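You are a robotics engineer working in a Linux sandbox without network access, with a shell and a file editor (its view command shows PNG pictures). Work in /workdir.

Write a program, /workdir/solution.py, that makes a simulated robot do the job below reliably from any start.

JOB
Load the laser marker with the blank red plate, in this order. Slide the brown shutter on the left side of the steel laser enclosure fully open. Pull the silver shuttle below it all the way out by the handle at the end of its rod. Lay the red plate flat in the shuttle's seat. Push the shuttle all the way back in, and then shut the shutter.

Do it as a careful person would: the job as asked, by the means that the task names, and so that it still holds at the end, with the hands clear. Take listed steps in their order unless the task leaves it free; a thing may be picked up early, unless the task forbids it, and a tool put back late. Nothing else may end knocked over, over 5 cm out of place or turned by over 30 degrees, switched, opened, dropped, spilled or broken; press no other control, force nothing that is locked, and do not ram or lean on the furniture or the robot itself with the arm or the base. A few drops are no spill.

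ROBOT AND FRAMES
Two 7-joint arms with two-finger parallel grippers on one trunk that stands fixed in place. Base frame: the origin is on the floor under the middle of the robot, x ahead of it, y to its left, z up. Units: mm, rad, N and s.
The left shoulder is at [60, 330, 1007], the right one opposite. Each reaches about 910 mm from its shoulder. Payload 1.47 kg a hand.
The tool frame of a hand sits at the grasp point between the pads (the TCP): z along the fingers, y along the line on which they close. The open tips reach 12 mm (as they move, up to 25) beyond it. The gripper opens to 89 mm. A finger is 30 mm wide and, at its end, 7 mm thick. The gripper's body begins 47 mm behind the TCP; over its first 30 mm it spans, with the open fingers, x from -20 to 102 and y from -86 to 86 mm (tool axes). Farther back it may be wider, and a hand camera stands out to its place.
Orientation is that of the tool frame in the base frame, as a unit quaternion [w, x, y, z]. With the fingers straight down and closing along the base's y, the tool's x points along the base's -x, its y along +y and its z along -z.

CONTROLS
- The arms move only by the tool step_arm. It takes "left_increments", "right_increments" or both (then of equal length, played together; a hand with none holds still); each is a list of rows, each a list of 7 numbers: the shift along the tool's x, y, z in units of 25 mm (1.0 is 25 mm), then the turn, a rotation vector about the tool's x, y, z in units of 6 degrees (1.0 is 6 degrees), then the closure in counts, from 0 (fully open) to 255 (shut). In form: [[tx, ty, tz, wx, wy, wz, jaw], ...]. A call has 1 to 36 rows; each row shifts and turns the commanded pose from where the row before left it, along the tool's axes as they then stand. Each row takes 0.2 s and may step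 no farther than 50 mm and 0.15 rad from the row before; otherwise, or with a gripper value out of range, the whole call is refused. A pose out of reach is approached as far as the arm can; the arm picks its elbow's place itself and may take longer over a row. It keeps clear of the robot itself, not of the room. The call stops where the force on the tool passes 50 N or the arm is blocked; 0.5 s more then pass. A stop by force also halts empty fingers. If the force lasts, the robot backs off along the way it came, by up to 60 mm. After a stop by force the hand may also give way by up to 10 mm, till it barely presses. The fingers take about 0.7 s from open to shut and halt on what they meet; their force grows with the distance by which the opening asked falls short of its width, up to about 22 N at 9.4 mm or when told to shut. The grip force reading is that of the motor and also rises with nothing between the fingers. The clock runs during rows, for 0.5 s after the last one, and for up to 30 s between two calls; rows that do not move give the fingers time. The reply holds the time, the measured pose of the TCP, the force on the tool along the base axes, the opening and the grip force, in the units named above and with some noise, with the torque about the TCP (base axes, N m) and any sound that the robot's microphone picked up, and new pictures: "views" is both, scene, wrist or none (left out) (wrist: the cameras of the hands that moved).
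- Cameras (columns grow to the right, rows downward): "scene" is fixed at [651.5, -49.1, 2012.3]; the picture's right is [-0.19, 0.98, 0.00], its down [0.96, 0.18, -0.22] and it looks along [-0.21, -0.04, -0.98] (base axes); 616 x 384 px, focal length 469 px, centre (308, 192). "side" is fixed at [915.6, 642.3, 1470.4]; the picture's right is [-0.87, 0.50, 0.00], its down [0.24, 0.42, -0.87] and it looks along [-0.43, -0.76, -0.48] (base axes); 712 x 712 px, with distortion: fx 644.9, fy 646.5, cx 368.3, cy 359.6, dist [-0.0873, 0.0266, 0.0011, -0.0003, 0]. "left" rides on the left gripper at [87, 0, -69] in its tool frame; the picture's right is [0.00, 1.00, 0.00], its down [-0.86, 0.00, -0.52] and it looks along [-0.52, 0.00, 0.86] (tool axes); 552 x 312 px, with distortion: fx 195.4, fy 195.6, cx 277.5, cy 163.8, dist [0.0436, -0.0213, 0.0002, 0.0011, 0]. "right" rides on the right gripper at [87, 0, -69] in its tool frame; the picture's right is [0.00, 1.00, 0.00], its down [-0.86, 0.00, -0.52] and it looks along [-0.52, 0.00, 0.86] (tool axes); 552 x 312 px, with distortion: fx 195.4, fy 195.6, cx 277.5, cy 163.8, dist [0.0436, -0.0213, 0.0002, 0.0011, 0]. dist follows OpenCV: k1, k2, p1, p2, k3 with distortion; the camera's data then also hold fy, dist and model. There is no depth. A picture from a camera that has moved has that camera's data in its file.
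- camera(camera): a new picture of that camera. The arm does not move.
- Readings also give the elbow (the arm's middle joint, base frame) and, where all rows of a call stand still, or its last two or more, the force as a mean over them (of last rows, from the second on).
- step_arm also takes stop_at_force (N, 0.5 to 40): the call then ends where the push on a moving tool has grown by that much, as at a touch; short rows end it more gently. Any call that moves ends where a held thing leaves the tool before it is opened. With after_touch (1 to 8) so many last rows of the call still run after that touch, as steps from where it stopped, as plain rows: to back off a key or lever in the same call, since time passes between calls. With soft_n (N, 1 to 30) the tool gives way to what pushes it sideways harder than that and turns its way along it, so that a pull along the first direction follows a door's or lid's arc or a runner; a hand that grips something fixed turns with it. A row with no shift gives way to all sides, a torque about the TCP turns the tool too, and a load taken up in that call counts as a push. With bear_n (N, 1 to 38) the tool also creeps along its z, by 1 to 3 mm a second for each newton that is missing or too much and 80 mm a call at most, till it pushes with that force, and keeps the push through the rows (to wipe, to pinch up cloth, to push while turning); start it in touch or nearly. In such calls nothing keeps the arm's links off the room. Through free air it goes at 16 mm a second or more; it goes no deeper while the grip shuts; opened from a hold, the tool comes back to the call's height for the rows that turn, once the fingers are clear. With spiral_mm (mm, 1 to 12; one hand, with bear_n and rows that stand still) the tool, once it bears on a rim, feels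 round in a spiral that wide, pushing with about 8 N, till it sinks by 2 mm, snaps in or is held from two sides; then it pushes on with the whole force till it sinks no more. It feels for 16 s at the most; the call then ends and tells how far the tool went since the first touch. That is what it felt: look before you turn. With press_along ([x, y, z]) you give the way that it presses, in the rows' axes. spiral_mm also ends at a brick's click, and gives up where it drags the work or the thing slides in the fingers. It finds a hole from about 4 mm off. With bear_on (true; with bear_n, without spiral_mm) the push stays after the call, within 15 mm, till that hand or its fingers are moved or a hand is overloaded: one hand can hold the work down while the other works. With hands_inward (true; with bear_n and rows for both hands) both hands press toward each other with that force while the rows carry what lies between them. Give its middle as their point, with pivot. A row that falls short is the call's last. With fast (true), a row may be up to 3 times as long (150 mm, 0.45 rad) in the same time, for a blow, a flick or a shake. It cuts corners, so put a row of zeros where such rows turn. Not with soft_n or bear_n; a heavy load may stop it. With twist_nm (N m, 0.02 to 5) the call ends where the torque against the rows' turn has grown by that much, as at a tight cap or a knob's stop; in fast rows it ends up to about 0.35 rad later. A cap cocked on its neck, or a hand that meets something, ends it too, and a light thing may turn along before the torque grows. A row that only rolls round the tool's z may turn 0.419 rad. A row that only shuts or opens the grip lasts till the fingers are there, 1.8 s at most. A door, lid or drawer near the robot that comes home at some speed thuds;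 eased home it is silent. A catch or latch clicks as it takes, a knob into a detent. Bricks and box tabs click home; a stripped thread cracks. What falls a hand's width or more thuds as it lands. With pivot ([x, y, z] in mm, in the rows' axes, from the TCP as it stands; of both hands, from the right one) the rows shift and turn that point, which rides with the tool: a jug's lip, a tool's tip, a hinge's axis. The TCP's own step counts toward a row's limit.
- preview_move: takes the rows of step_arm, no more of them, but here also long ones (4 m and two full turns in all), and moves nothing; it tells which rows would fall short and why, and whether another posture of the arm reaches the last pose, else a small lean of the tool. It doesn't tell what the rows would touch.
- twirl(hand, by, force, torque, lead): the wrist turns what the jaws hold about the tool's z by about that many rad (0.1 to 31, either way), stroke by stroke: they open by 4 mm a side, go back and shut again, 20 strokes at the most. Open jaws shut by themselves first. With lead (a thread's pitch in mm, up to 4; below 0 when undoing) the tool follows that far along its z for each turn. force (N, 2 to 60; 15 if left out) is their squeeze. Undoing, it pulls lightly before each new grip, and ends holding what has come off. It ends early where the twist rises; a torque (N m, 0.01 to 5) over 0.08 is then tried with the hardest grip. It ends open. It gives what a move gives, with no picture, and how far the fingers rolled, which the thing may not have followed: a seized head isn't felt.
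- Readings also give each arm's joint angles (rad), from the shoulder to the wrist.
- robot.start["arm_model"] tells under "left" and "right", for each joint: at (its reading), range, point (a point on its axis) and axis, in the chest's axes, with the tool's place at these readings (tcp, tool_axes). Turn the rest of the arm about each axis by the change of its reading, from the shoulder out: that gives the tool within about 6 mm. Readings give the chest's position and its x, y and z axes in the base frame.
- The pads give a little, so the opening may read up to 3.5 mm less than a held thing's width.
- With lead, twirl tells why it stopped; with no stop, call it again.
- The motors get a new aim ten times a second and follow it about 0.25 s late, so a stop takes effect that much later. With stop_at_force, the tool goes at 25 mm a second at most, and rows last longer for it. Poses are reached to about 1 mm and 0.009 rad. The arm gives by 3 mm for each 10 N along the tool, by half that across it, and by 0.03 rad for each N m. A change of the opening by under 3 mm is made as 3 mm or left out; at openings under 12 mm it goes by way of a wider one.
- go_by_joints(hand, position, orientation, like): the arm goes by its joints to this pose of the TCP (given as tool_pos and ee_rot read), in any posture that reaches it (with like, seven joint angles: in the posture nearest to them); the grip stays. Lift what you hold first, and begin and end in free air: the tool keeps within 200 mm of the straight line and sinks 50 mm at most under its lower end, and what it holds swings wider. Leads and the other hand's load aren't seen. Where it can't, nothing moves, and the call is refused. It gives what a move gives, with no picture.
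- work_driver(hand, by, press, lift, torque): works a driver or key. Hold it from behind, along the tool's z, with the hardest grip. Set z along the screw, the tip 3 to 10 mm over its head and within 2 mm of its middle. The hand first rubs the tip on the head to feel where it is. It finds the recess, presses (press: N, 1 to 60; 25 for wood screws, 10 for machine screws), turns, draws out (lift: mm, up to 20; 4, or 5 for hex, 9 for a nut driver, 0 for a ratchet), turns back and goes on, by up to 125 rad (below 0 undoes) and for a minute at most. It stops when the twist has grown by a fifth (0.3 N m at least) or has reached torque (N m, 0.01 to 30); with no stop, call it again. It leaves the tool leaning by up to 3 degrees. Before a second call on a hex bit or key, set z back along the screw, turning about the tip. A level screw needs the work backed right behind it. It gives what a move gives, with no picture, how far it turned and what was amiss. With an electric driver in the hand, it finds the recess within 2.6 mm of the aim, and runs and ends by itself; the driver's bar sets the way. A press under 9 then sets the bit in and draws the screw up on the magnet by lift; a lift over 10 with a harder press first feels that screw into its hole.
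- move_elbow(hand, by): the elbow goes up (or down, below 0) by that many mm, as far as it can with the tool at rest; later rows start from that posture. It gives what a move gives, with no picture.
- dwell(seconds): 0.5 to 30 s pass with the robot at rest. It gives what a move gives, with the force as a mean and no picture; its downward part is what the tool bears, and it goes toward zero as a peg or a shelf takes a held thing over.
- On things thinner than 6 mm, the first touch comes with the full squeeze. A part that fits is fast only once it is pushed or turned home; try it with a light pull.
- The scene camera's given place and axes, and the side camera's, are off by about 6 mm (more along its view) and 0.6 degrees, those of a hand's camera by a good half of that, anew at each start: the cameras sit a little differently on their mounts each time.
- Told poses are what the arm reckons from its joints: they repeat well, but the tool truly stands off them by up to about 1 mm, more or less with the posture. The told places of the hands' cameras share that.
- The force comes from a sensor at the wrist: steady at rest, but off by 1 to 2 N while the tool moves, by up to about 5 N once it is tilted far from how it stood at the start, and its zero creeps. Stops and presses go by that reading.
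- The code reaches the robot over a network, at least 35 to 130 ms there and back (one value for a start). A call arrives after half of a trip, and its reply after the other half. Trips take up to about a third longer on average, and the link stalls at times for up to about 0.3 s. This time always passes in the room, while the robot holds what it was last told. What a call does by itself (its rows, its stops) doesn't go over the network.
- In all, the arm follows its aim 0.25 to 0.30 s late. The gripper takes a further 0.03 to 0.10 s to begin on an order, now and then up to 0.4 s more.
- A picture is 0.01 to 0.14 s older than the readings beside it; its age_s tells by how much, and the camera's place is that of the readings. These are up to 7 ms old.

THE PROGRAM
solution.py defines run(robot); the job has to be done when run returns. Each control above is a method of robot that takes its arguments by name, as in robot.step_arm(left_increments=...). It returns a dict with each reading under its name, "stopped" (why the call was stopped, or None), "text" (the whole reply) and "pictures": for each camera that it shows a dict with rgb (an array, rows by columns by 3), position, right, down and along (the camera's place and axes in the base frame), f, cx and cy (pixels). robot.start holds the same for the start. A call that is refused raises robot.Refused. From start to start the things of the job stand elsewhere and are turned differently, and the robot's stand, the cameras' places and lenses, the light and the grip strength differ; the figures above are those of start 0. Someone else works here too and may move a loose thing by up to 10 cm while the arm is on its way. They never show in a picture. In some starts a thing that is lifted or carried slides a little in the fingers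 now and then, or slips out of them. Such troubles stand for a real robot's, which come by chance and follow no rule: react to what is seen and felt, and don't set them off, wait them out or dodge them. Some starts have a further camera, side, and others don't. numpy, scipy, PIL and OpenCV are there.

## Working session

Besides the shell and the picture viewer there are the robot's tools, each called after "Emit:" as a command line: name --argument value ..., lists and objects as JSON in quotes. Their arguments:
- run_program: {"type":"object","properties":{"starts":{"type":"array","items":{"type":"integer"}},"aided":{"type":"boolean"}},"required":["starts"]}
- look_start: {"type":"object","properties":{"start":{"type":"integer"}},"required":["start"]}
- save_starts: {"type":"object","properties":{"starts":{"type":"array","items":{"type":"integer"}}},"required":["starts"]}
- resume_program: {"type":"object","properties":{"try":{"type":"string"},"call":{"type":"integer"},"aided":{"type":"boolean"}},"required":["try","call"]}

Start 0 reads:
t: 0.0
left_tool_pos: [316.2, 48.5, 1271.5]
left_ee_rot: [0.0, 0.001, 1.0, 0.0]
left_force: [0.0, 0.0, 0.0]
left_moment: [0.0, 0.0, 0.0]
left_width: 88.8
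left_grasp_force: 0.1
left_joint angles: [0.637, -0.089, 0.173, 1.222, 0.017, 2.007, -2.325]
left_elbow: [74.9, 308.0, 1303.1]
right_tool_pos: [258.9, -188.8, 1318.3]
right_ee_rot: [0.001, 0.0, 1.0, 0.001]
right_force: [0.0, 0.0, 0.0]
right_moment: [0.0, 0.0, 0.0]
right_width: 88.8
right_grasp_force: 0.1
right_joint angles: [0.951, -0.396, -0.175, 1.314, -0.084, 2.213, -2.403]
right_elbow: [30.1, -387.9, 1297.1]
chest position: [0.0, -0.1, 1007.0]
chest axes: [[1.0, -0.0002, 0.0], [0.0002, 1.0, 0.0], [0.0, 0.0, 1.0]]
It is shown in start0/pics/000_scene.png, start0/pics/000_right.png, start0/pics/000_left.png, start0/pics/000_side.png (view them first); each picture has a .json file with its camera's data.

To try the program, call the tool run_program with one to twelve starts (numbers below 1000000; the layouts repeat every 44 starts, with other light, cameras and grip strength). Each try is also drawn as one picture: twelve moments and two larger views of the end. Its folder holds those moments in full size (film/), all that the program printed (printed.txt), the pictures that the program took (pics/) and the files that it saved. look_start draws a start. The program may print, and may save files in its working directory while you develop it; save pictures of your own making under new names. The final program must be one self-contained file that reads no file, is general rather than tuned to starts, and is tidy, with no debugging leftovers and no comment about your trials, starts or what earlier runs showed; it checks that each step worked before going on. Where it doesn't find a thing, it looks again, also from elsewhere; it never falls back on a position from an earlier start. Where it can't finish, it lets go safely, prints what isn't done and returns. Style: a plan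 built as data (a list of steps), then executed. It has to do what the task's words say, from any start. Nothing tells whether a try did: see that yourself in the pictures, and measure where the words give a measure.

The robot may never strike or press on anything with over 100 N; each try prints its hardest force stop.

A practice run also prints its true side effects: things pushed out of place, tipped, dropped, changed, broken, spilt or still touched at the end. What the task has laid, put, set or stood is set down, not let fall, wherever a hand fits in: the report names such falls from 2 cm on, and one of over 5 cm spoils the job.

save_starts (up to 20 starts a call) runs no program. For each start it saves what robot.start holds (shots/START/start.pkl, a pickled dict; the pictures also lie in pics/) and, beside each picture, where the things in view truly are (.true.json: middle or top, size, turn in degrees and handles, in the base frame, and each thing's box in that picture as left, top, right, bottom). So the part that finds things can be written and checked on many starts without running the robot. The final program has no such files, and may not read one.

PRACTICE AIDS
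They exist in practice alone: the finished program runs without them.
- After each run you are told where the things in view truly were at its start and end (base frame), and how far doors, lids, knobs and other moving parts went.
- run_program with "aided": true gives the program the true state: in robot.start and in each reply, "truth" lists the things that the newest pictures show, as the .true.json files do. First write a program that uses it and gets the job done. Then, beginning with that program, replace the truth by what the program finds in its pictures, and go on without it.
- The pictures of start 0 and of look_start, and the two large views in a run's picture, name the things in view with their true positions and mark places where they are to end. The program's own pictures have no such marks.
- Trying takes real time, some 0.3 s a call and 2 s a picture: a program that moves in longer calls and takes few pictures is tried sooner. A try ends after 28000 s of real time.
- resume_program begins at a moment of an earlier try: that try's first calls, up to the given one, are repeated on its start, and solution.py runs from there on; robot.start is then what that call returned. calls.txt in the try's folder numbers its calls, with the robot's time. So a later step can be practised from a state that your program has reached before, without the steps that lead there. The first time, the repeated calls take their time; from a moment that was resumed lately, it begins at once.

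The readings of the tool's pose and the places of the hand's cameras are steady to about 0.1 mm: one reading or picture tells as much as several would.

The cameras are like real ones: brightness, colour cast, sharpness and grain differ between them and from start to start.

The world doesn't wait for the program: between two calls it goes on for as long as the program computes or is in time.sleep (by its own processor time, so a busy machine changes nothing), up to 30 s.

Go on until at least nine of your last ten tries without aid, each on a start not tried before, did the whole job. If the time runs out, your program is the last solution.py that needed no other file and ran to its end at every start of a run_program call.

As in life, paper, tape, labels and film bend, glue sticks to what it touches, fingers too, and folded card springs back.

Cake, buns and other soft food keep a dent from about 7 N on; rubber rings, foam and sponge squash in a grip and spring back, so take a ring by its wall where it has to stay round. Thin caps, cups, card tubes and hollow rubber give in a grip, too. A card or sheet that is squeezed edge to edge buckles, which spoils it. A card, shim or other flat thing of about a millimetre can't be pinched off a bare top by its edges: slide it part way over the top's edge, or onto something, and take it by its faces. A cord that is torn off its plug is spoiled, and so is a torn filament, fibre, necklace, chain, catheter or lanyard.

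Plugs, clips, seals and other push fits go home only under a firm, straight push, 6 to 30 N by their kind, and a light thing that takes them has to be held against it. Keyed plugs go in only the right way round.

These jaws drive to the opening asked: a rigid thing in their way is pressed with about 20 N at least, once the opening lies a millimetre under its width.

```bash
cd /workdir; ls -laR . | head -50; for f in start0/pics/*.json; do echo $f; cat $f; echo; done; nproc; free -g; python3 -V; pip list 2>/dev/null
```

```text
.:
total 16
drwxr-xr-x  4 agent agent 4096 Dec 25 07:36 .
drwxr-xr-x 22 root  root  4096 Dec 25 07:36 ..
drwxr-xr-x  2 agent agent 4096 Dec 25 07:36 pics
drwxr-xr-x  3 agent agent 4096 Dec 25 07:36 start0

./pics:
total 8
drwxr-xr-x 2 agent agent 4096 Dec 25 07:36 .
drwxr-xr-x 4 agent agent 4096 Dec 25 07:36 ..

./start0:
total 12
drwxr-xr-x 3 agent agent 4096 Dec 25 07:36 .
drwxr-xr-x 4 agent agent 4096 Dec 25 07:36 ..
drwxr-xr-x 2 agent agent 4096 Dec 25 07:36 pics

./start0/pics:
total 1440
drwxr-xr-x 2 agent agent   4096 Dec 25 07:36 .
drwxr-xr-x 3 agent agent   4096 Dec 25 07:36 ..
-rw-r--r-- 1 agent agent    270 Jan  1  1970 000_left.json
-rw-r--r-- 1 agent agent 243817 Jan  1  1970 000_left.png
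-rw-r--r-- 1 agent agent    272 Jan  1  1970 000_right.json
-rw-r--r-- 1 agent agent 249560 Jan  1  1970 000_right.png
-rw-r--r-- 1 agent agent    196 Jan  1  1970 000_scene.json
-rw-r--r-- 1 agent agent 357703 Jan  1  1970 000_scene.png
-rw-r--r-- 1 agent agent    275 Jan  1  1970 000_side.json
-rw-r--r-- 1 agent agent 590815 Jan  1  1970 000_side.png
start0/pics/000_left.json
{"position": [229.4, 49.3, 1341.0], "right": [0.0002, 1.0, -0.0002], "down": [0.856, -0.0001, 0.5171], "along": [0.5171, -0.0002, -0.856], "f": 195.4, "cx": 277.5, "cy": 163.8, "fy": 195.6, "dist": [0.0436, -0.0213, 0.0002, 0.0011, 0], "model": "radial", "age_s": 0.085}
start0/pics/000_right.json
{"position": [171.9, -189.0, 1387.0], "right": [-0.0015, 1.0, 0.0019], "down": [0.8546, 0.0003, 0.5193], "along": [0.5193, 0.0024, -0.8546], "f": 195.4, "cx": 277.5, "cy": 163.8, "fy": 195.6, "dist": [0.0436, -0.0213, 0.0002, 0.0011, 0], "model": "radial", "age_s": 0.098}
start0/pics/000_scene.json
{"position": [651.5, -49.1, 2012.3], "right": [-0.1856, 0.9826, 0.0], "down": [0.9592, 0.1812, -0.2169], "along": [-0.2131, -0.0403, -0.9762], "f": 468.9, "cx": 308.0, "cy": 192.0, "age_s": 0.088}
start0/pics/000_side.json
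{"position": [915.6, 642.3, 1470.4], "right": [-0.8682, 0.4962, 0.0], "down": [0.2404, 0.4206, -0.8748], "along": [-0.4341, -0.7596, -0.4844], "f": 644.9, "cx": 368.3, "cy": 359.6, "fy": 646.5, "dist": [-0.0873, 0.0266, 0.0011, -0.0003, 0], "model": "radial", "age_s": 0.097}
2
               total        used        free      shared  buff/cache   available
Mem:               3           0           3           0           0           3
Swap:              0           0           0
Python 3.13.15
```

View /workdir/start0/pics/000_scene.png

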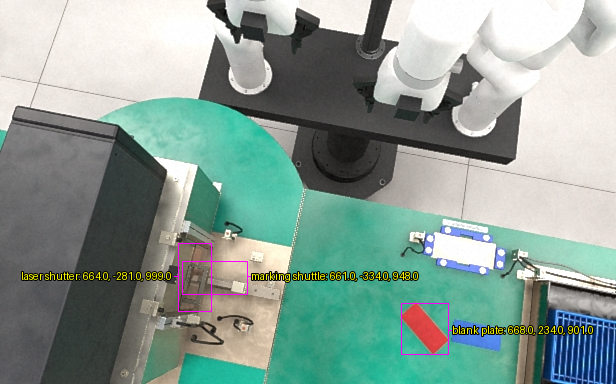

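View /workdir/start0/pics/000_side.png

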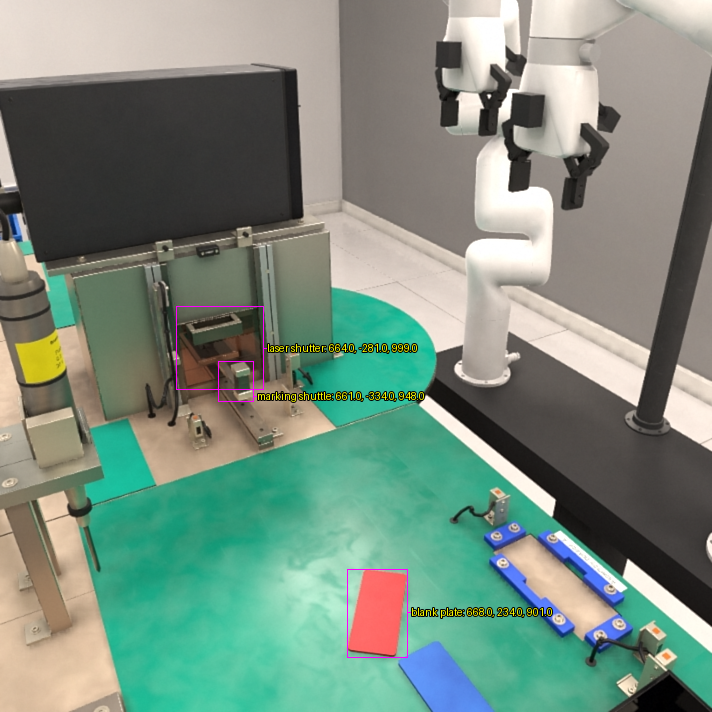

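View /workdir/start0/pics/000_left.png

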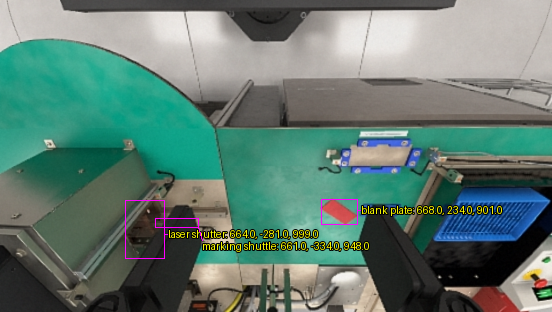

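View /workdir/start0/pics/000_right.png

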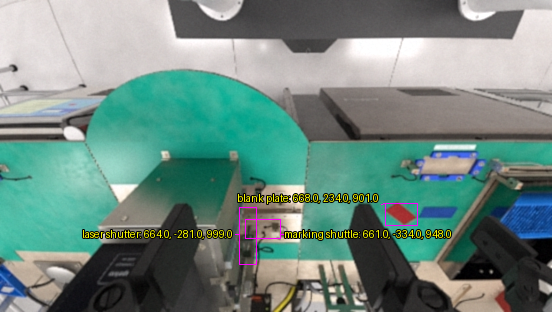

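Emit:
save_starts --starts '[0,1,2,3,4,5,6,7,8,9,10,11,12,13,14,15,16,17,18,19]'

```text
shots/0: start.pkl, pics/000_scene.true.json, pics/000_right.true.json, pics/000_left.true.json, pics/000_side.true.json
shots/1: start.pkl, pics/000_scene.true.json, pics/000_right.true.json, pics/000_left.true.json, pics/000_side.true.json
shots/2: start.pkl, pics/000_scene.true.json, pics/000_right.true.json, pics/000_left.true.json, pics/000_side.true.json
shots/3: start.pkl, pics/000_scene.true.json, pics/000_right.true.json, pics/000_left.true.json, pics/000_side.true.json
shots/4: start.pkl, pics/000_scene.true.json, pics/000_right.true.json, pics/000_left.true.json, pics/000_side.true.json
shots/5: start.pkl, pics/000_scene.true.json, pics/000_right.true.json, pics/000_left.true.json, pics/000_side.true.json
shots/6: start.pkl, pics/000_scene.true.json, pics/000_right.true.json, pics/000_left.true.json, pics/000_side.true.json
shots/7: start.pkl, pics/000_scene.true.json, pics/000_right.true.json, pics/000_left.true.json, pics/000_side.true.json
shots/8: start.pkl, pics/000_scene.true.json, pics/000_right.true.json, pics/000_left.true.json, pics/000_side.true.json
shots/9: start.pkl, pics/000_scene.true.json, pics/000_right.true.json, pics/000_left.true.json, pics/000_side.true.json
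shots/10: start.pkl, pics/000_scene.true.json, pics/000_right.true.json, pics/000_left.true.json, pics/000_side.true.json
shots/11: start.pkl, pics/000_scene.true.json, pics/000_right.true.json, pics/000_left.true.json, pics/000_side.true.json
shots/12: start.pkl, pics/000_scene.true.json, pics/000_right.true.json, pics/000_left.true.json, pics/000_side.true.json
shots/13: start.pkl, pics/000_scene.true.json, pics/000_right.true.json, pics/000_left.true.json, pics/000_side.true.json
shots/14: start.pkl, pics/000_scene.true.json, pics/000_right.true.json, pics/000_left.true.json, pics/000_side.true.json
shots/15: start.pkl, pics/000_scene.true.json, pics/000_right.true.json, pics/000_left.true.json, pics/000_side.true.json
shots/16: start.pkl, pics/000_scene.true.json, pics/000_right.true.json, pics/000_left.true.json, pics/000_side.true.json
shots/17: start.pkl, pics/000_scene.true.json, pics/000_right.true.json, pics/000_left.true.json, pics/000_side.true.json
shots/18: start.pkl, pics/000_scene.true.json, pics/000_right.true.json, pics/000_left.true.json, pics/000_side.true.json
shots/19: start.pkl, pics/000_scene.true.json, pics/000_right.true.json, pics/000_left.true.json, pics/000_side.true.json
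```

```bash
cd /workdir; ls -R shots/0 shots/1; for f in shots/0/pics/*.true.json; do echo $f; cat $f; echo; done; python3 -c "
import pickle
s=pickle.load(open('shots/0/start.pkl','rb'))
for k,v in s.items():
    if k=='pictures':
        for c,p in v.items(): print(c,{a:(b if a!='rgb' else b.shape) for a,b in p.items()})
    else: print(k,repr(v))
"
```

```text
shots/0:
pics
start.pkl

shots/0/pics:
000_left.json
000_left.png
000_left.true.json
000_right.json
000_right.png
000_right.true.json
000_scene.json
000_scene.png
000_scene.true.json
000_side.json
000_side.png
000_side.true.json

shots/1:
pics
start.pkl

shots/1/pics:
000_left.json
000_left.png
000_left.true.json
000_right.json
000_right.png
000_right.true.json
000_scene.json
000_scene.png
000_scene.true.json
000_side.json
000_side.png
000_side.true.json
shots/0/pics/000_left.true.json
{"time_s": 0.0, "things": [{"name": "laser shutter", "centre": [664.0, -281.0, 999.0], "handles": [[672.0, -257.0, 1027.0]], "moves": "slides", "axis": [0.0, 0.0, 1.0], "now": -0.0, "shut_open": [0.0, 100.0], "box": [125, 200, 164, 258]}, {"name": "marking shuttle", "centre": [661.0, -334.0, 948.0], "handles": [[661.0, -191.0, 975.0]], "moves": "slides", "axis": [0.0, 1.0, 0.0], "now": 0.0, "shut_open": [0.0, 150.0], "box": [155, 218, 198, 227]}, {"name": "blank plate", "centre": [668.0, 234.0, 901.0], "size": [110.0, 50.0, 3.0], "yaw": 51.0, "tilt": 0, "foot_top_z": [900.0, 903.0], "box": [321, 199, 357, 224]}]}
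shots/0/pics/000_right.true.json
{"time_s": 0.0, "things": [{"name": "laser shutter", "centre": [664.0, -281.0, 999.0], "handles": [[672.0, -257.0, 1027.0]], "moves": "slides", "axis": [0.0, 0.0, 1.0], "now": -0.0, "shut_open": [0.0, 100.0], "box": [239, 207, 256, 264]}, {"name": "marking shuttle", "centre": [661.0, -334.0, 948.0], "handles": [[661.0, -191.0, 975.0]], "moves": "slides", "axis": [0.0, 1.0, 0.0], "now": 0.0, "shut_open": [0.0, 150.0], "box": [245, 219, 280, 238]}, {"name": "blank plate", "centre": [668.0, 234.0, 901.0], "size": [110.0, 50.0, 3.0], "yaw": 51.0, "tilt": 0, "foot_top_z": [900.0, 903.0], "box": [385, 203, 417, 225]}]}
shots/0/pics/000_scene.true.json
{"time_s": 0.0, "things": [{"name": "laser shutter", "centre": [664.0, -281.0, 999.0], "handles": [[672.0, -257.0, 1027.0]], "moves": "slides", "axis": [0.0, 0.0, 1.0], "now": -0.0, "shut_open": [0.0, 100.0], "box": [178, 243, 211, 311]}, {"name": "marking shuttle", "centre": [661.0, -334.0, 948.0], "handles": [[661.0, -191.0, 975.0]], "moves": "slides", "axis": [0.0, 1.0, 0.0], "now": 0.0, "shut_open": [0.0, 150.0], "box": [182, 261, 247, 294]}, {"name": "blank plate", "centre": [668.0, 234.0, 901.0], "size": [110.0, 50.0, 3.0], "yaw": 51.0, "tilt": 0, "foot_top_z": [900.0, 903.0], "box": [401, 303, 448, 354]}]}
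shots/0/pics/000_side.true.json
{"time_s": 0.0, "things": [{"name": "laser shutter", "centre": [664.0, -281.0, 999.0], "handles": [[672.0, -257.0, 1027.0]], "moves": "slides", "axis": [0.0, 0.0, 1.0], "now": -0.0, "shut_open": [0.0, 100.0], "box": [176, 306, 263, 389]}, {"name": "marking shuttle", "centre": [661.0, -334.0, 948.0], "handles": [[661.0, -191.0, 975.0]], "moves": "slides", "axis": [0.0, 1.0, 0.0], "now": 0.0, "shut_open": [0.0, 150.0], "box": [218, 361, 253, 401]}, {"name": "blank plate", "centre": [668.0, 234.0, 901.0], "size": [110.0, 50.0, 3.0], "yaw": 51.0, "tilt": 0, "foot_top_z": [900.0, 903.0], "box": [347, 569, 407, 657]}]}
stopped None
text 't: 0.0\nleft_tool_pos: [316.2, 48.5, 1271.5]\nleft_ee_rot: [0.0, 0.001, 1.0, 0.0]\nleft_force: [0.0, 0.0, 0.0]\nleft_moment: [0.0, 0.0, 0.0]\nleft_width: 88.8\nleft_grasp_force: 0.1\nleft_joint angles: [0.637, -0.089, 0.173, 1.222, 0.017, 2.007, -2.325]\nleft_elbow: [74.9, 308.0, 1303.1]\nright_tool_pos: [258.9, -188.8, 1318.3]\nright_ee_rot: [0.001, 0.0, 1.0, 0.001]\nright_force: [0.0, 0.0, 0.0]\nright_moment: [0.0, 0.0, 0.0]\nright_width: 88.8\nright_grasp_force: 0.1\nright_joint angles: [0.951, -0.396, -0.175, 1.314, -0.084, 2.213, -2.403]\nright_elbow: [30.1, -387.9, 1297.1]\nchest position: [0.0, -0.1, 1007.0]\nchest axes: [[1.0, -0.0002, 0.0], [0.0002, 1.0, 0.0], [0.0, 0.0, 1.0]]'
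t 0.0
left_tool_pos [316.2, 48.5, 1271.5]
left_ee_rot [0.0, 0.001, 1.0, 0.0]
left_force [0.0, 0.0, 0.0]
left_moment [0.0, 0.0, 0.0]
left_width 88.8
left_grasp_force 0.1
left_joint angles [0.637, -0.089, 0.173, 1.222, 0.017, 2.007, -2.325]
left_elbow [74.9, 308.0, 1303.1]
right_tool_pos [258.9, -188.8, 1318.3]
right_ee_rot [0.001, 0.0, 1.0, 0.001]
right_force [0.0, 0.0, 0.0]
right_moment [0.0, 0.0, 0.0]
right_width 88.8
right_grasp_force 0.1
right_joint angles [0.951, -0.396, -0.175, 1.314, -0.084, 2.213, -2.403]
right_elbow [30.1, -387.9, 1297.1]
chest position [0.0, -0.1, 1007.0]
chest axes [[1.0, -0.0002, 0.0], [0.0002, 1.0, 0.0], [0.0, 0.0, 1.0]]
scene {'position': array([ 651.5,  -49.1, 2012.3]), 'right': array([-0.1856,  0.9826,  0.    ]), 'down': array([ 0.9592,  0.1812, -0.2169]), 'along': array([-0.2131, -0.0403, -0.9762]), 'f': 468.9, 'cx': 308.0, 'cy': 192.0, 'age_s': 0.088, 'rgb': (384, 616, 3)}
right {'position': array([ 171.9, -189. , 1387. ]), 'right': array([-0.0015,  1.    ,  0.0019]), 'down': array([8.546e-01, 3.000e-04, 5.193e-01]), 'along': array([ 0.5193,  0.0024, -0.8546]), 'f': 195.4, 'cx': 277.5, 'cy': 163.8, 'fy': 195.6, 'dist': array([ 0.0436, -0.0213,  0.0002,  0.0011,  0.    ]), 'model': 'radial', 'age_s': 0.098, 'rgb': (312, 552, 3)}
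left {'position': array([ 229.4,   49.3, 1341. ]), 'right': array([ 2.e-04,  1.e+00, -2.e-04]), 'down': array([ 8.560e-01, -1.000e-04,  5.171e-01]), 'along': array([ 5.171e-01, -2.000e-04, -8.560e-01]), 'f': 195.4, 'cx': 277.5, 'cy': 163.8, 'fy': 195.6, 'dist': array([ 0.0436, -0.0213,  0.0002,  0.0011,  0.    ]), 'model': 'radial', 'age_s': 0.085, 'rgb': (312, 552, 3)}
side {'position': array([ 915.6,  642.3, 1470.4]), 'right': array([-0.8682,  0.4962,  0.    ]), 'down': array([ 0.2404,  0.4206, -0.8748]), 'along': array([-0.4341, -0.7596, -0.4844]), 'f': 644.9, 'cx': 368.3, 'cy': 359.6, 'fy': 646.5, 'dist': array([-0.0873,  0.0266,  0.0011, -0.0003,  0.    ]), 'model': 'radial', 'age_s': 0.097, 'rgb': (712, 712, 3)}
arm_model {'left': {'at': [0.63739, -0.08884, 0.17244, 1.22243, 0.0178, 2.00678, -2.32548], 'range': [[-3.05433, 3.05433], [-2.02458, 2.05949], [-3.05433, 3.05433], [-0.05236, 3.15905], [-3.05433, 3.05433], [-1.65806, 3.10669], [-3.05433, 3.05433]], 'point': [[60.0, 330.0, 0.0], [60.0, 330.0, 0.0], [39.1, 345.5, 291.8], [75.1, 307.6, 296.4], [264.4, 104.3, 511.3], [264.4, 104.3, 511.3], [316.4, 48.8, 414.3]], 'axis': [[0.0, 0.0, -1.0], [0.5951, 0.8036, 0.0], [0.0713, -0.0528, -0.9961], [0.7237, 0.6899, 0.0152], [-0.6208, 0.6606, -0.4222], [0.729, 0.6846, -0.0009], [0.0008, 0.0006, 1.0]], 'slides': [False, False, False, False, False, False, False], 'tcp': [316.3, 48.7, 264.5], 'tool_axes': [[-1.0, 0.0008, 0.0008], [0.0008, 1.0, -0.0006], [-0.0008, -0.0006, -1.0]]}, 'right': {'at': [0.95138, -0.39549, -0.17541, 1.31441, -0.08447, 2.21308, -2.40384], 'range': [[-3.05433, 3.05433], [-2.02458, 2.05949], [-3.05433, 3.05433], [-0.05236, 3.15905], [-3.05433, 3.05433], [-1.65806, 3.10669], [-3.05433, 3.05433]], 'point': [[60.0, -330.0, 0.0], [60.0, -330.0, 0.0], [-5.5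, -421.9, 270.4], [29.6, -388.4, 290.3], [202.1, -240.2, 557.9], [202.1, -240.2, 557.9], [258.5, -188.8, 461.1]], 'axis': [[0.0, 0.0, 1.0], [-0.8143, 0.5805, 0.0], [-0.2237, -0.3138, 0.9228], [-0.7083, 0.7027, 0.0672], [0.5909, 0.5382, 0.601], [-0.6732, 0.7394, -0.0002], [0.002, 0.0016, -1.0]], 'slides': [False, False, False, False, False, False, False], 'tcp': [258.8, -188.6, 311.3], 'tool_axes': [[-1.0, -0.0008, -0.002], [-0.0008, 1.0, 0.0016], [0.002, 0.0016, -1.0]]}}
```

Emit:
save_starts --starts '[20,21,22,23,24,25,26,27,28,29,30,31]'

```text
shots/20: start.pkl, pics/000_scene.true.json, pics/000_right.true.json, pics/000_left.true.json, pics/000_side.true.json
shots/21: start.pkl, pics/000_scene.true.json, pics/000_right.true.json, pics/000_left.true.json, pics/000_side.true.json
shots/22: start.pkl, pics/000_scene.true.json, pics/000_right.true.json, pics/000_left.true.json, pics/000_side.true.json
shots/23: start.pkl, pics/000_scene.true.json, pics/000_right.true.json, pics/000_left.true.json, pics/000_side.true.json
shots/24: start.pkl, pics/000_scene.true.json, pics/000_right.true.json, pics/000_left.true.json, pics/000_side.true.json
shots/25: start.pkl, pics/000_scene.true.json, pics/000_right.true.json, pics/000_left.true.json, pics/000_side.true.json
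shots/26: start.pkl, pics/000_scene.true.json, pics/000_right.true.json, pics/000_left.true.json, pics/000_side.true.json
shots/27: start.pkl, pics/000_scene.true.json, pics/000_right.true.json, pics/000_left.true.json, pics/000_side.true.json
shots/28: start.pkl, pics/000_scene.true.json, pics/000_right.true.json, pics/000_left.true.json, pics/000_side.true.json
shots/29: start.pkl, pics/000_scene.true.json, pics/000_right.true.json, pics/000_left.true.json, pics/000_side.true.json
shots/30: start.pkl, pics/000_scene.true.json, pics/000_right.true.json, pics/000_left.true.json, pics/000_side.true.json
shots/31: start.pkl, pics/000_scene.true.json, pics/000_right.true.json, pics/000_left.true.json, pics/000_side.true.json
```

```bash
cd /workdir; cat > summ.py <<'E'
import pickle,json,glob,os,numpy as np
for i in sorted(int(d) for d in os.listdir('shots')):
    s=pickle.load(open(f'shots/{i}/start.pkl','rb'))
    th={}
    for f in glob.glob(f'shots/{i}/pics/*.true.json'):
        for t in json.load(open(f))['things']: th[t['name']]=t
    sh=th.get('laser shutter',{});su=th.get('marking shuttle',{});p=th.get('blank plate',{})
    print(i,list(s['pictures'].keys())[3:] , 'sh',sh.get('centre'),sh.get('handles'),sh.get('shut_open'),'su',su.get('handles'),su.get('axis'),su.get('shut_open'),'pl',p.get('centre'),p.get('size'),p.get('yaw'), 'chest',s['chest position'],s['chest axes'][0], [k for k in th if k not in('laser shutter','marking shuttle','blank plate')])
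    print('     ', s['left_tool_pos'],s['right_tool_pos'],s['scene']['position'], s.get('side',{}).get('position'), s['scene']['rgb'].shape, s['left']['rgb'].shape, s['left']['f'])
E
python3 -c "
import pickle
s=pickle.load(open('shots/0/start.pkl','rb'));print(s.keys())"; python3 summ.py
```

```text
dict_keys(['stopped', 'text', 't', 'left_tool_pos', 'left_ee_rot', 'left_force', 'left_moment', 'left_width', 'left_grasp_force', 'left_joint angles', 'left_elbow', 'right_tool_pos', 'right_ee_rot', 'right_force', 'right_moment', 'right_width', 'right_grasp_force', 'right_joint angles', 'right_elbow', 'chest position', 'chest axes', 'pictures', 'arm_model'])
0 ['side'] sh [664.0, -281.0, 999.0] [[672.0, -257.0, 1027.0]] [0.0, 100.0] su [[661.0, -191.0, 975.0]] [0.0, 1.0, 0.0] [0.0, 150.0] pl [668.0, 234.0, 901.0] [110.0, 50.0, 3.0] 51.0 chest [0.0, -0.1, 1007.0] [1.0, -0.0002, 0.0] []Traceback (most recent call last):
  File "/workdir/summ.py", line 9, in <module>
    print('     ', s['left_tool_pos'],s['right_tool_pos'],s['scene']['position'], s.get('side',{}).get('position'), s['scene']['rgb'].shape, s['left']['rgb'].shape, s['left']['f'])
                                                          ~^^^^^^^^^
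KeyError: 'scene'
```

```bash
cd /workdir; sed -i "s/s\['scene'\]/s['pictures']['scene']/g; s/s.get('side'/s['pictures'].get('side'/; s/s\['left'\]/s['pictures']['left']/g" summ.py; python3 summ.py
```

```text
0 ['side'] sh [664.0, -281.0, 999.0] [[672.0, -257.0, 1027.0]] [0.0, 100.0] su [[661.0, -191.0, 975.0]] [0.0, 1.0, 0.0] [0.0, 150.0] pl [668.0, 234.0, 901.0] [110.0, 50.0, 3.0] 51.0 chest [0.0, -0.1, 1007.0] [1.0, -0.0002, 0.0] []
      [316.2, 48.5, 1271.5] [258.9, -188.8, 1318.3] [ 651.5  -49.1 2012.3] [ 915.6  642.3 1470.4] (384, 616, 3) (312, 552, 3) 195.4
1 ['side'] sh [614.0, -431.0, 999.0] [[622.0, -406.0, 1027.0]] [0.0, 100.0] su [[611.0, -341.0, 975.0]] [0.0, 1.0, 0.0] [0.0, 150.0] pl [610.0, 23.0, 901.0] [110.0, 50.0, 3.0] -90.0 chest [-0.2, -0.2, 1007.0] [1.0, 0.0, 0.0] ['electric screwdriver']
      [462.9, 2.1, 1226.7] [215.5, -237.2, 1317.7] [ 623.8 -228.3 1974.3] [ 437.2  921.3 1397. ] (384, 616, 3) (312, 552, 3) 195.4
2 ['side'] sh [614.0, -331.0, 999.0] [[622.0, -307.0, 1027.0]] [0.0, 100.0] su [[611.0, -241.0, 975.0]] [0.0, 1.0, 0.0] [0.0, 150.0] pl [610.0, 159.0, 901.0] [110.0, 50.0, 3.0] -90.0 chest [-0.0, 0.2, 1007.0] [1.0, -0.0002, 0.0] ['electric screwdriver']
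      [462.8, -5.4, 1226.7] [245.3, -206.5, 1325.5] [ 822.7  -50.8 2202.9] [ 833.4  431.9 1319.1] (384, 616, 3) (312, 552, 3) 195.4
3 ['side'] sh [714.0, -331.0, 999.0] [[722.0, -306.0, 1027.0]] [0.0, 100.0] su [[711.0, -241.0, 975.0]] [0.0, 1.0, 0.0] [0.0, 150.0] pl [687.0, 61.0, 901.0] [110.0, 50.0, 3.0] 0.0 chest [-0.0, -0.0, 1007.1] [1.0, 0.0, 0.0] []
      [312.6, 69.9, 1289.8] [288.8, -265.2, 1226.7] [ 474.2  -48.4 2320.9] [ 823.8  558.3 1364.5] (384, 616, 3) (312, 552, 3) 195.4
4 ['side'] sh [564.0, -381.0, 999.0] [[572.0, -356.0, 1027.0]] [0.0, 100.0] su [[561.0, -291.0, 975.0]] [0.0, 1.0, 0.0] [0.0, 150.0] pl [560.0, 260.0, 901.0] [110.0, 50.0, 3.0] -90.0 chest [0.2, 0.1, 1007.1] [1.0, 0.0, 0.0] ['electric screwdriver']
      [462.5, 23.6, 1226.7] [236.5, -216.3, 1312.7] [ 411.6 -173.4 2008.7] [ 499.4  603.2 1451.1] (384, 616, 3) (312, 552, 3) 195.4
5 ['side'] sh [714.0, -331.0, 999.0] [[722.0, -306.0, 1027.0]] [0.0, 100.0] su [[711.0, -241.0, 975.0]] [0.0, 1.0, 0.0] [0.0, 150.0] pl [664.0, 190.0, 901.0] [110.0, 50.0, 3.0] -90.0 chest [0.0, -0.1, 1007.0] [1.0, 0.0, 0.0] []
      [462.6, 10.5, 1227.4] [311.6, -237.0, 1273.8] [ 436.5 -114.9 1933.4] [ 786.9  551.5 1260. ] (384, 616, 3) (312, 552, 3) 195.4
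6 ['side'] sh [714.0, -331.0, 999.0] [[722.0, -307.0, 1027.0]] [0.0, 100.0] su [[711.0, -241.0, 975.0]] [0.0, 1.0, 0.0] [0.0, 150.0] pl [672.0, 190.0, 901.0] [110.0, 50.0, 3.0] -90.0 chest [0.0, -0.0, 1007.1] [1.0, -0.0002, 0.0] []
      [460.9, 41.3, 1227.2] [318.2, -228.3, 1227.0] [ 857.5 -108.8 1997.3] [1174.7  859.  1559.3] (384, 616, 3) (312, 552, 3) 195.4
7 ['side'] sh [614.0, -431.0, 999.0] [[622.0, -407.0, 1027.0]] [0.0, 100.0] su [[611.0, -341.0, 975.0]] [0.0, 1.0, 0.0] [0.0, 150.0] pl [563.0, 90.0, 901.0] [110.0, 50.0, 3.0] -90.0 chest [-0.1, -0.0, 1007.1] [1.0, -0.0002, 0.0] []
      [319.6, -18.6, 1227.0] [273.5, -373.3, 1306.6] [ 690.8 -130.7 2287.4] [ 760.3  474.  1327.1] (384, 616, 3) (312, 552, 3) 195.4
8 ['side'] sh [664.0, -331.0, 999.0] [[672.0, -306.0, 1027.0]] [0.0, 100.0] su [[661.0, -241.0, 975.0]] [0.0, 1.0, 0.0] [0.0, 150.0] pl [571.0, 190.0, 901.0] [110.0, 50.0, 3.0] -90.0 chest [-0.2, -0.1, 1006.9] [1.0, 0.0, 0.0] []
      [387.1, 55.9, 1227.1] [254.2, -195.2, 1333.6] [ 389.5  -91.4 2011.7] [ 928.9  606.8 1337.8] (384, 616, 3) (312, 552, 3) 195.4
9 ['side'] sh [664.0, -381.0, 999.0] [[672.0, -357.0, 1027.0]] [0.0, 100.0] su [[661.0, -291.0, 975.0]] [0.0, 1.0, 0.0] [0.0, 150.0] pl [728.0, -24.0, 901.0] [110.0, 50.0, 3.0] -67.0 chest [-0.0, -0.1, 1007.1] [1.0, -0.0002, 0.0] []
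      [460.8, 43.9, 1227.2] [304.7, -246.0, 1290.0] [ 602.5  -96.  2307. ] [ 862.4  797.5 1599. ] (384, 616, 3) (312, 552, 3) 195.4
10 ['side'] sh [564.0, -381.0, 999.0] [[572.0, -356.0, 1027.0]] [0.0, 100.0] su [[561.0, -291.0, 975.0]] [0.0, 1.0, 0.0] [0.0, 150.0] pl [509.0, -130.0, 901.0] [110.0, 50.0, 3.0] 8.0 chest [0.3, -0.0, 1007.0] [1.0, 0.0, 0.0] []
      [391.4, 14.1, 1277.6] [285.1, -268.9, 1266.3] [ 461.  -186.3 1933.8] [ 350.3  497.  1398.1] (384, 616, 3) (312, 552, 3) 195.4
11 ['side'] sh [614.0, -331.0, 999.0] [[622.0, -306.0, 1027.0]] [0.0, 100.0] su [[611.0, -241.0, 975.0]] [0.0, 1.0, 0.0] [0.0, 150.0] pl [666.0, 190.0, 901.0] [110.0, 50.0, 3.0] -90.0 chest [-0.1, -0.0, 1006.9] [1.0, 0.0, 0.0] ['electric screwdriver']
      [460.5, 43.4, 1227.4] [312.7, -235.2, 1270.3] [ 248.  -100.6 1916.1] [ 813.3  559.3 1443.4] (384, 616, 3) (312, 552, 3) 195.4
12 ['side'] sh [664.0, -381.0, 999.0] [[672.0, -357.0, 1027.0]] [0.0, 100.0] su [[661.0, -291.0, 975.0]] [0.0, 1.0, 0.0] [0.0, 150.0] pl [660.0, 216.0, 901.0] [110.0, 50.0, 3.0] -90.0 chest [-0.1, -0.1, 1007.1] [1.0, -0.0002, 0.0] []
      [461.4, 39.4, 1227.7] [295.1, -258.1, 1267.8] [ 377.6 -163.8 1991.5] [ 791.6  531.6 1485. ] (384, 616, 3) (312, 552, 3) 195.4
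13 ['side'] sh [614.0, -331.0, 999.0] [[622.0, -306.0, 1027.0]] [0.0, 100.0] su [[611.0, -241.0, 975.0]] [0.0, 1.0, 0.0] [0.0, 150.0] pl [542.0, 190.0, 901.0] [110.0, 50.0, 3.0] -90.0 chest [0.1, -0.1, 1007.0] [1.0, 0.0, 0.0] ['electric screwdriver']
      [461.3, 36.6, 1226.8] [288.0, -265.5, 1285.4] [ 636.4 -128.9 1913.8] [ 990.7  764.1 1424.6] (384, 616, 3) (312, 552, 3) 195.4
14 ['side'] sh [564.0, -481.0, 999.0] [[572.0, -457.0, 1027.0]] [0.0, 100.0] su [[561.0, -391.0, 975.0]] [0.0, 1.0, 0.0] [0.0, 150.0] pl [726.0, -36.0, 901.0] [110.0, 50.0, 3.0] -154.0 chest [-0.1, -0.1, 1007.0] [1.0, -0.0002, 0.0] []
      [318.4, -35.6, 1260.7] [276.0, -370.5, 1291.1] [ 848.8 -284.  1933.3] [ 662.2  515.4 1344.5] (384, 616, 3) (312, 552, 3) 195.4
15 ['side'] sh [664.0, -431.0, 999.0] [[672.0, -406.0, 1027.0]] [0.0, 100.0] su [[661.0, -341.0, 975.0]] [0.0, 1.0, 0.0] [0.0, 150.0] pl [659.0, -17.0, 901.0] [110.0, 50.0, 3.0] -39.0 chest [0.0, 0.0, 1007.2] [1.0, 0.0, 0.0] []
      [462.5, 0.5, 1227.2] [278.6, -274.6, 1227.2] [ 889.8  -15.6 2237.7] [1001.7  779.3 1419.4] (384, 616, 3) (312, 552, 3) 195.4
16 ['side'] sh [664.0, -281.0, 999.0] [[672.0, -257.0, 1027.0]] [0.0, 100.0] su [[661.0, -191.0, 975.0]] [0.0, 1.0, 0.0] [0.0, 150.0] pl [856.0, 33.0, 901.0] [110.0, 50.0, 3.0] -97.0 chest [0.2, -0.1, 1007.0] [1.0, -0.0002, 0.0] []
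      [309.1, 85.2, 1255.0] [224.3, -574.1, 1316.9] [ 364.2  -53.  2043.1] [1007.4  897.7 1561.9] (384, 616, 3) (312, 552, 3) 195.4
17 ['side'] sh [664.0, -331.0, 999.0] [[672.0, -307.0, 1027.0]] [0.0, 100.0] su [[661.0, -241.0, 975.0]] [0.0, 1.0, 0.0] [0.0, 150.0] pl [739.0, 234.0, 901.0] [110.0, 50.0, 3.0] 49.0 chest [0.2, -0.1, 1007.1] [1.0, -0.0002, 0.0] []
      [382.1, 87.4, 1227.2] [319.9, -227.2, 1283.5] [ 634.7  -84.3 2041.4] [ 507.3  781.5 1384.5] (384, 616, 3) (312, 552, 3) 195.4
18 ['side'] sh [714.0, -431.0, 999.0] [[722.0, -406.0, 1027.0]] [0.0, 100.0] su [[711.0, -341.0, 975.0]] [0.0, 1.0, 0.0] [0.0, 150.0] pl [876.0, -96.0, 901.0] [110.0, 50.0, 3.0] -30.0 chest [-0.1, 0.1, 1007.0] [1.0, 0.0, 0.0] []
      [318.9, -19.4, 1250.6] [227.8, -224.4, 1319.3] [1015.2 -131.2 2288.2] [1036.9  812.6 1460.5] (384, 616, 3) (312, 552, 3) 195.4
19 ['side'] sh [664.0, -381.0, 999.0] [[672.0, -357.0, 1027.0]] [0.0, 100.0] su [[661.0, -291.0, 975.0]] [0.0, 1.0, 0.0] [0.0, 150.0] pl [592.0, -3.0, 901.0] [110.0, 50.0, 3.0] -58.0 chest [0.2, 0.1, 1006.8] [1.0, -0.0002, 0.0] []
      [461.9, 25.4, 1226.6] [275.5, -278.4, 1301.2] [ 299.6 -102.9 2307.5] [ 930.8  448.1 1347.3] (384, 616, 3) (312, 552, 3) 195.4
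20 ['side'] sh [664.0, -381.0, 999.0] [[672.0, -356.0, 1027.0]] [0.0, 100.0] su [[661.0, -291.0, 975.0]] [0.0, 1.0, 0.0] [0.0, 150.0] pl [578.0, 29.0, 901.0] [110.0, 50.0, 3.0] 12.0 chest [0.1, -0.1, 1006.9] [1.0, 0.0, 0.0] []
      [388.2, 49.6, 1271.0] [230.6, -221.9, 1313.4] [ 792.6  -93.8 2289. ] [ 992.2  410.9 1342.3] (384, 616, 3) (312, 552, 3) 195.4
21 ['side'] sh [714.0, -381.0, 999.0] [[722.0, -357.0, 1027.0]] [0.0, 100.0] su [[711.0, -291.0, 975.0]] [0.0, 1.0, 0.0] [0.0, 150.0] pl [639.0, 140.0, 901.0] [110.0, 50.0, 3.0] -90.0 chest [-0.2, 0.1, 1007.0] [1.0, -0.0002, 0.0] []
      [461.5, 26.5, 1227.3] [281.6, -272.6, 1301.1] [ 859.1  -96.9 2267.3] [ 983.9  418.9 1343.3] (384, 616, 3) (312, 552, 3) 195.4
22 ['side'] sh [614.0, -331.0, 999.0] [[622.0, -307.0, 1027.0]] [0.0, 100.0] su [[611.0, -241.0, 975.0]] [0.0, 1.0, 0.0] [0.0, 150.0] pl [610.0, 225.0, 901.0] [110.0, 50.0, 3.0] -90.0 chest [-0.0, 0.2, 1006.9] [1.0, -0.0002, 0.0] ['electric screwdriver']
      [461.6, 32.2, 1226.9] [316.0, -231.1, 1284.3] [ 632.6  -96.8 2045.6] [ 963.8  670.7 1413.2] (384, 616, 3) (312, 552, 3) 195.4
23 ['side'] sh [714.0, -331.0, 999.0] [[722.0, -306.0, 1027.0]] [0.0, 100.0] su [[711.0, -241.0, 975.0]] [0.0, 1.0, 0.0] [0.0, 150.0] pl [751.0, 142.0, 901.0] [110.0, 50.0, 3.0] 112.0 chest [0.0, -0.2, 1007.1] [1.0, 0.0, 0.0] []
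      [315.8, 56.0, 1227.0] [324.7, -218.7, 1266.4] [ 878.4 -109.6 1954.8] [ 427.4  981.9 1633.9] (384, 616, 3) (312, 552, 3) 195.4
24 ['side'] sh [564.0, -381.0, 999.0] [[572.0, -357.0, 1027.0]] [0.0, 100.0] su [[561.0, -291.0, 975.0]] [0.0, 1.0, 0.0] [0.0, 150.0] pl [560.0, 87.0, 901.0] [110.0, 50.0, 3.0] -90.0 chest [-0.0, 0.1, 1007.0] [1.0, -0.0002, 0.0] ['electric screwdriver']
      [462.6, -5.5, 1227.1] [247.3, -303.5, 1317.9] [ 684.7 -178.2 1949.3] [ 629.8  944.8 1301.7] (384, 616, 3) (312, 552, 3) 195.4
25 ['side'] sh [614.0, -431.0, 999.0] [[622.0, -406.0, 1027.0]] [0.0, 100.0] su [[611.0, -341.0, 975.0]] [0.0, 1.0, 0.0] [0.0, 150.0] pl [654.0, -189.0, 901.0] [110.0, 50.0, 3.0] 95.0 chest [-0.1, 0.1, 1007.0] [1.0, 0.0, 0.0] []
      [387.6, -56.3, 1226.7] [275.0, -278.9, 1272.8] [ 608.6 -225.  1917.1] [ 418.4  470.6 1255.5] (384, 616, 3) (312, 552, 3) 195.4
26 ['side'] sh [564.0, -381.0, 999.0] [[572.0, -356.0, 1027.0]] [0.0, 100.0] su [[561.0, -291.0, 975.0]] [0.0, 1.0, 0.0] [0.0, 150.0] pl [560.0, 276.0, 901.0] [110.0, 50.0, 3.0] -90.0 chest [0.1, 0.0, 1007.0] [1.0, 0.0, 0.0] ['electric screwdriver']
      [463.1, 8.6, 1226.6] [222.2, -230.6, 1312.5] [ 871.2  -76.7 2291.5] [ 458.7  676.7 1436.2] (384, 616, 3) (312, 552, 3) 195.4
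27 ['side'] sh [201.0, -810.0, 999.0] [[223.0, -798.0, 1027.0]] [0.0, 100.0] su [[262.0, -744.0, 975.0]] [0.71, 0.71, 0.0] [0.0, 150.0] pl [488.0, -751.0, 901.0] [110.0, 50.0, 3.0] -36.0 chest [-0.1, 0.0, 1006.8] [1.0, 0.0002, 0.0] []
      [462.8, 0.2, 1227.1] [209.8, -241.7, 1333.7] [ 402.8 -637.8 2121.7] [1309.6 -317.1 1311.1] (384, 616, 3) (312, 552, 3) 195.4
28 ['side'] sh [764.0, -381.0, 999.0] [[772.0, -356.0, 1027.0]] [0.0, 100.0] su [[761.0, -291.0, 975.0]] [0.0, 1.0, 0.0] [0.0, 150.0] pl [760.0, 61.0, 901.0] [110.0, 50.0, 3.0] -90.0 chest [0.1, 0.0, 1007.0] [1.0, 0.0, 0.0] []
      [462.4, 18.3, 1226.9] [285.5, -268.7, 1252.7] [ 448.8 -169.8 1983.9] [ 512.7  927.2 1409.1] (384, 616, 3) (312, 552, 3) 195.4
29 ['side'] sh [614.0, -331.0, 999.0] [[622.0, -307.0, 1027.0]] [0.0, 100.0] su [[611.0, -241.0, 975.0]] [0.0, 1.0, 0.0] [0.0, 150.0] pl [563.0, -65.0, 901.0] [110.0, 50.0, 3.0] 85.0 chest [-0.1, 0.0, 1007.0] [1.0, -0.0002, 0.0] ['electric screwdriver']
      [462.8, 28.4, 1226.8] [248.0, -202.4, 1321.6] [ 695.1 -148.9 1901.1] [ 671.5  504.1 1405.8] (384, 616, 3) (312, 552, 3) 195.4
30 ['side'] sh [714.0, -331.0, 999.0] [[722.0, -306.0, 1027.0]] [0.0, 100.0] su [[711.0, -241.0, 975.0]] [0.0, 1.0, 0.0] [0.0, 150.0] pl [710.0, 78.0, 901.0] [110.0, 50.0, 3.0] -90.0 chest [-0.0, -0.1, 1007.0] [1.0, 0.0, 0.0] []
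      [462.4, 23.5, 1226.9] [233.9, -218.4, 1326.6] [ 873.   -24.6 2301.1] [1349.2 1128.  1564.7] (384, 616, 3) (312, 552, 3) 195.4
31 ['side'] sh [564.0, -381.0, 999.0] [[572.0, -357.0, 1027.0]] [0.0, 100.0] su [[561.0, -291.0, 975.0]] [0.0, 1.0, 0.0] [0.0, 150.0] pl [560.0, 62.0, 901.0] [110.0, 50.0, 3.0] -90.0 chest [-0.0, 0.2, 1006.9] [1.0, -0.0002, 0.0] []
      [319.9, -13.9, 1226.9] [265.2, -379.5, 1247.6] [ 837.9 -118.9 2194.5] [ 621.8  810.4 1465.5] (384, 616, 3) (312, 552, 3) 195.4
```

Emit:
save_starts --starts '[32,33,34,35,36,37,38,39,40,41,42,43]'

```text
shots/32: start.pkl, pics/000_scene.true.json, pics/000_right.true.json, pics/000_left.true.json, pics/000_side.true.json
shots/33: start.pkl, pics/000_scene.true.json, pics/000_right.true.json, pics/000_left.true.json, pics/000_side.true.json
shots/34: start.pkl, pics/000_scene.true.json, pics/000_right.true.json, pics/000_left.true.json, pics/000_side.true.json
shots/35: start.pkl, pics/000_scene.true.json, pics/000_right.true.json, pics/000_left.true.json, pics/000_side.true.json
shots/36: start.pkl, pics/000_scene.true.json, pics/000_right.true.json, pics/000_left.true.json, pics/000_side.true.json
shots/37: start.pkl, pics/000_scene.true.json, pics/000_right.true.json, pics/000_left.true.json, pics/000_side.true.json
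shots/38: start.pkl, pics/000_scene.true.json, pics/000_right.true.json, pics/000_left.true.json, pics/000_side.true.json
shots/39: start.pkl, pics/000_scene.true.json, pics/000_right.true.json, pics/000_left.true.json, pics/000_side.true.json
shots/40: start.pkl, pics/000_scene.true.json, pics/000_right.true.json, pics/000_left.true.json, pics/000_side.true.json
shots/41: start.pkl, pics/000_scene.true.json, pics/000_right.true.json, pics/000_left.true.json, pics/000_side.true.json
shots/42: start.pkl, pics/000_scene.true.json, pics/000_right.true.json, pics/000_left.true.json, pics/000_side.true.json
shots/43: start.pkl, pics/000_scene.true.json, pics/000_right.true.json, pics/000_left.true.json, pics/000_side.true.json
```

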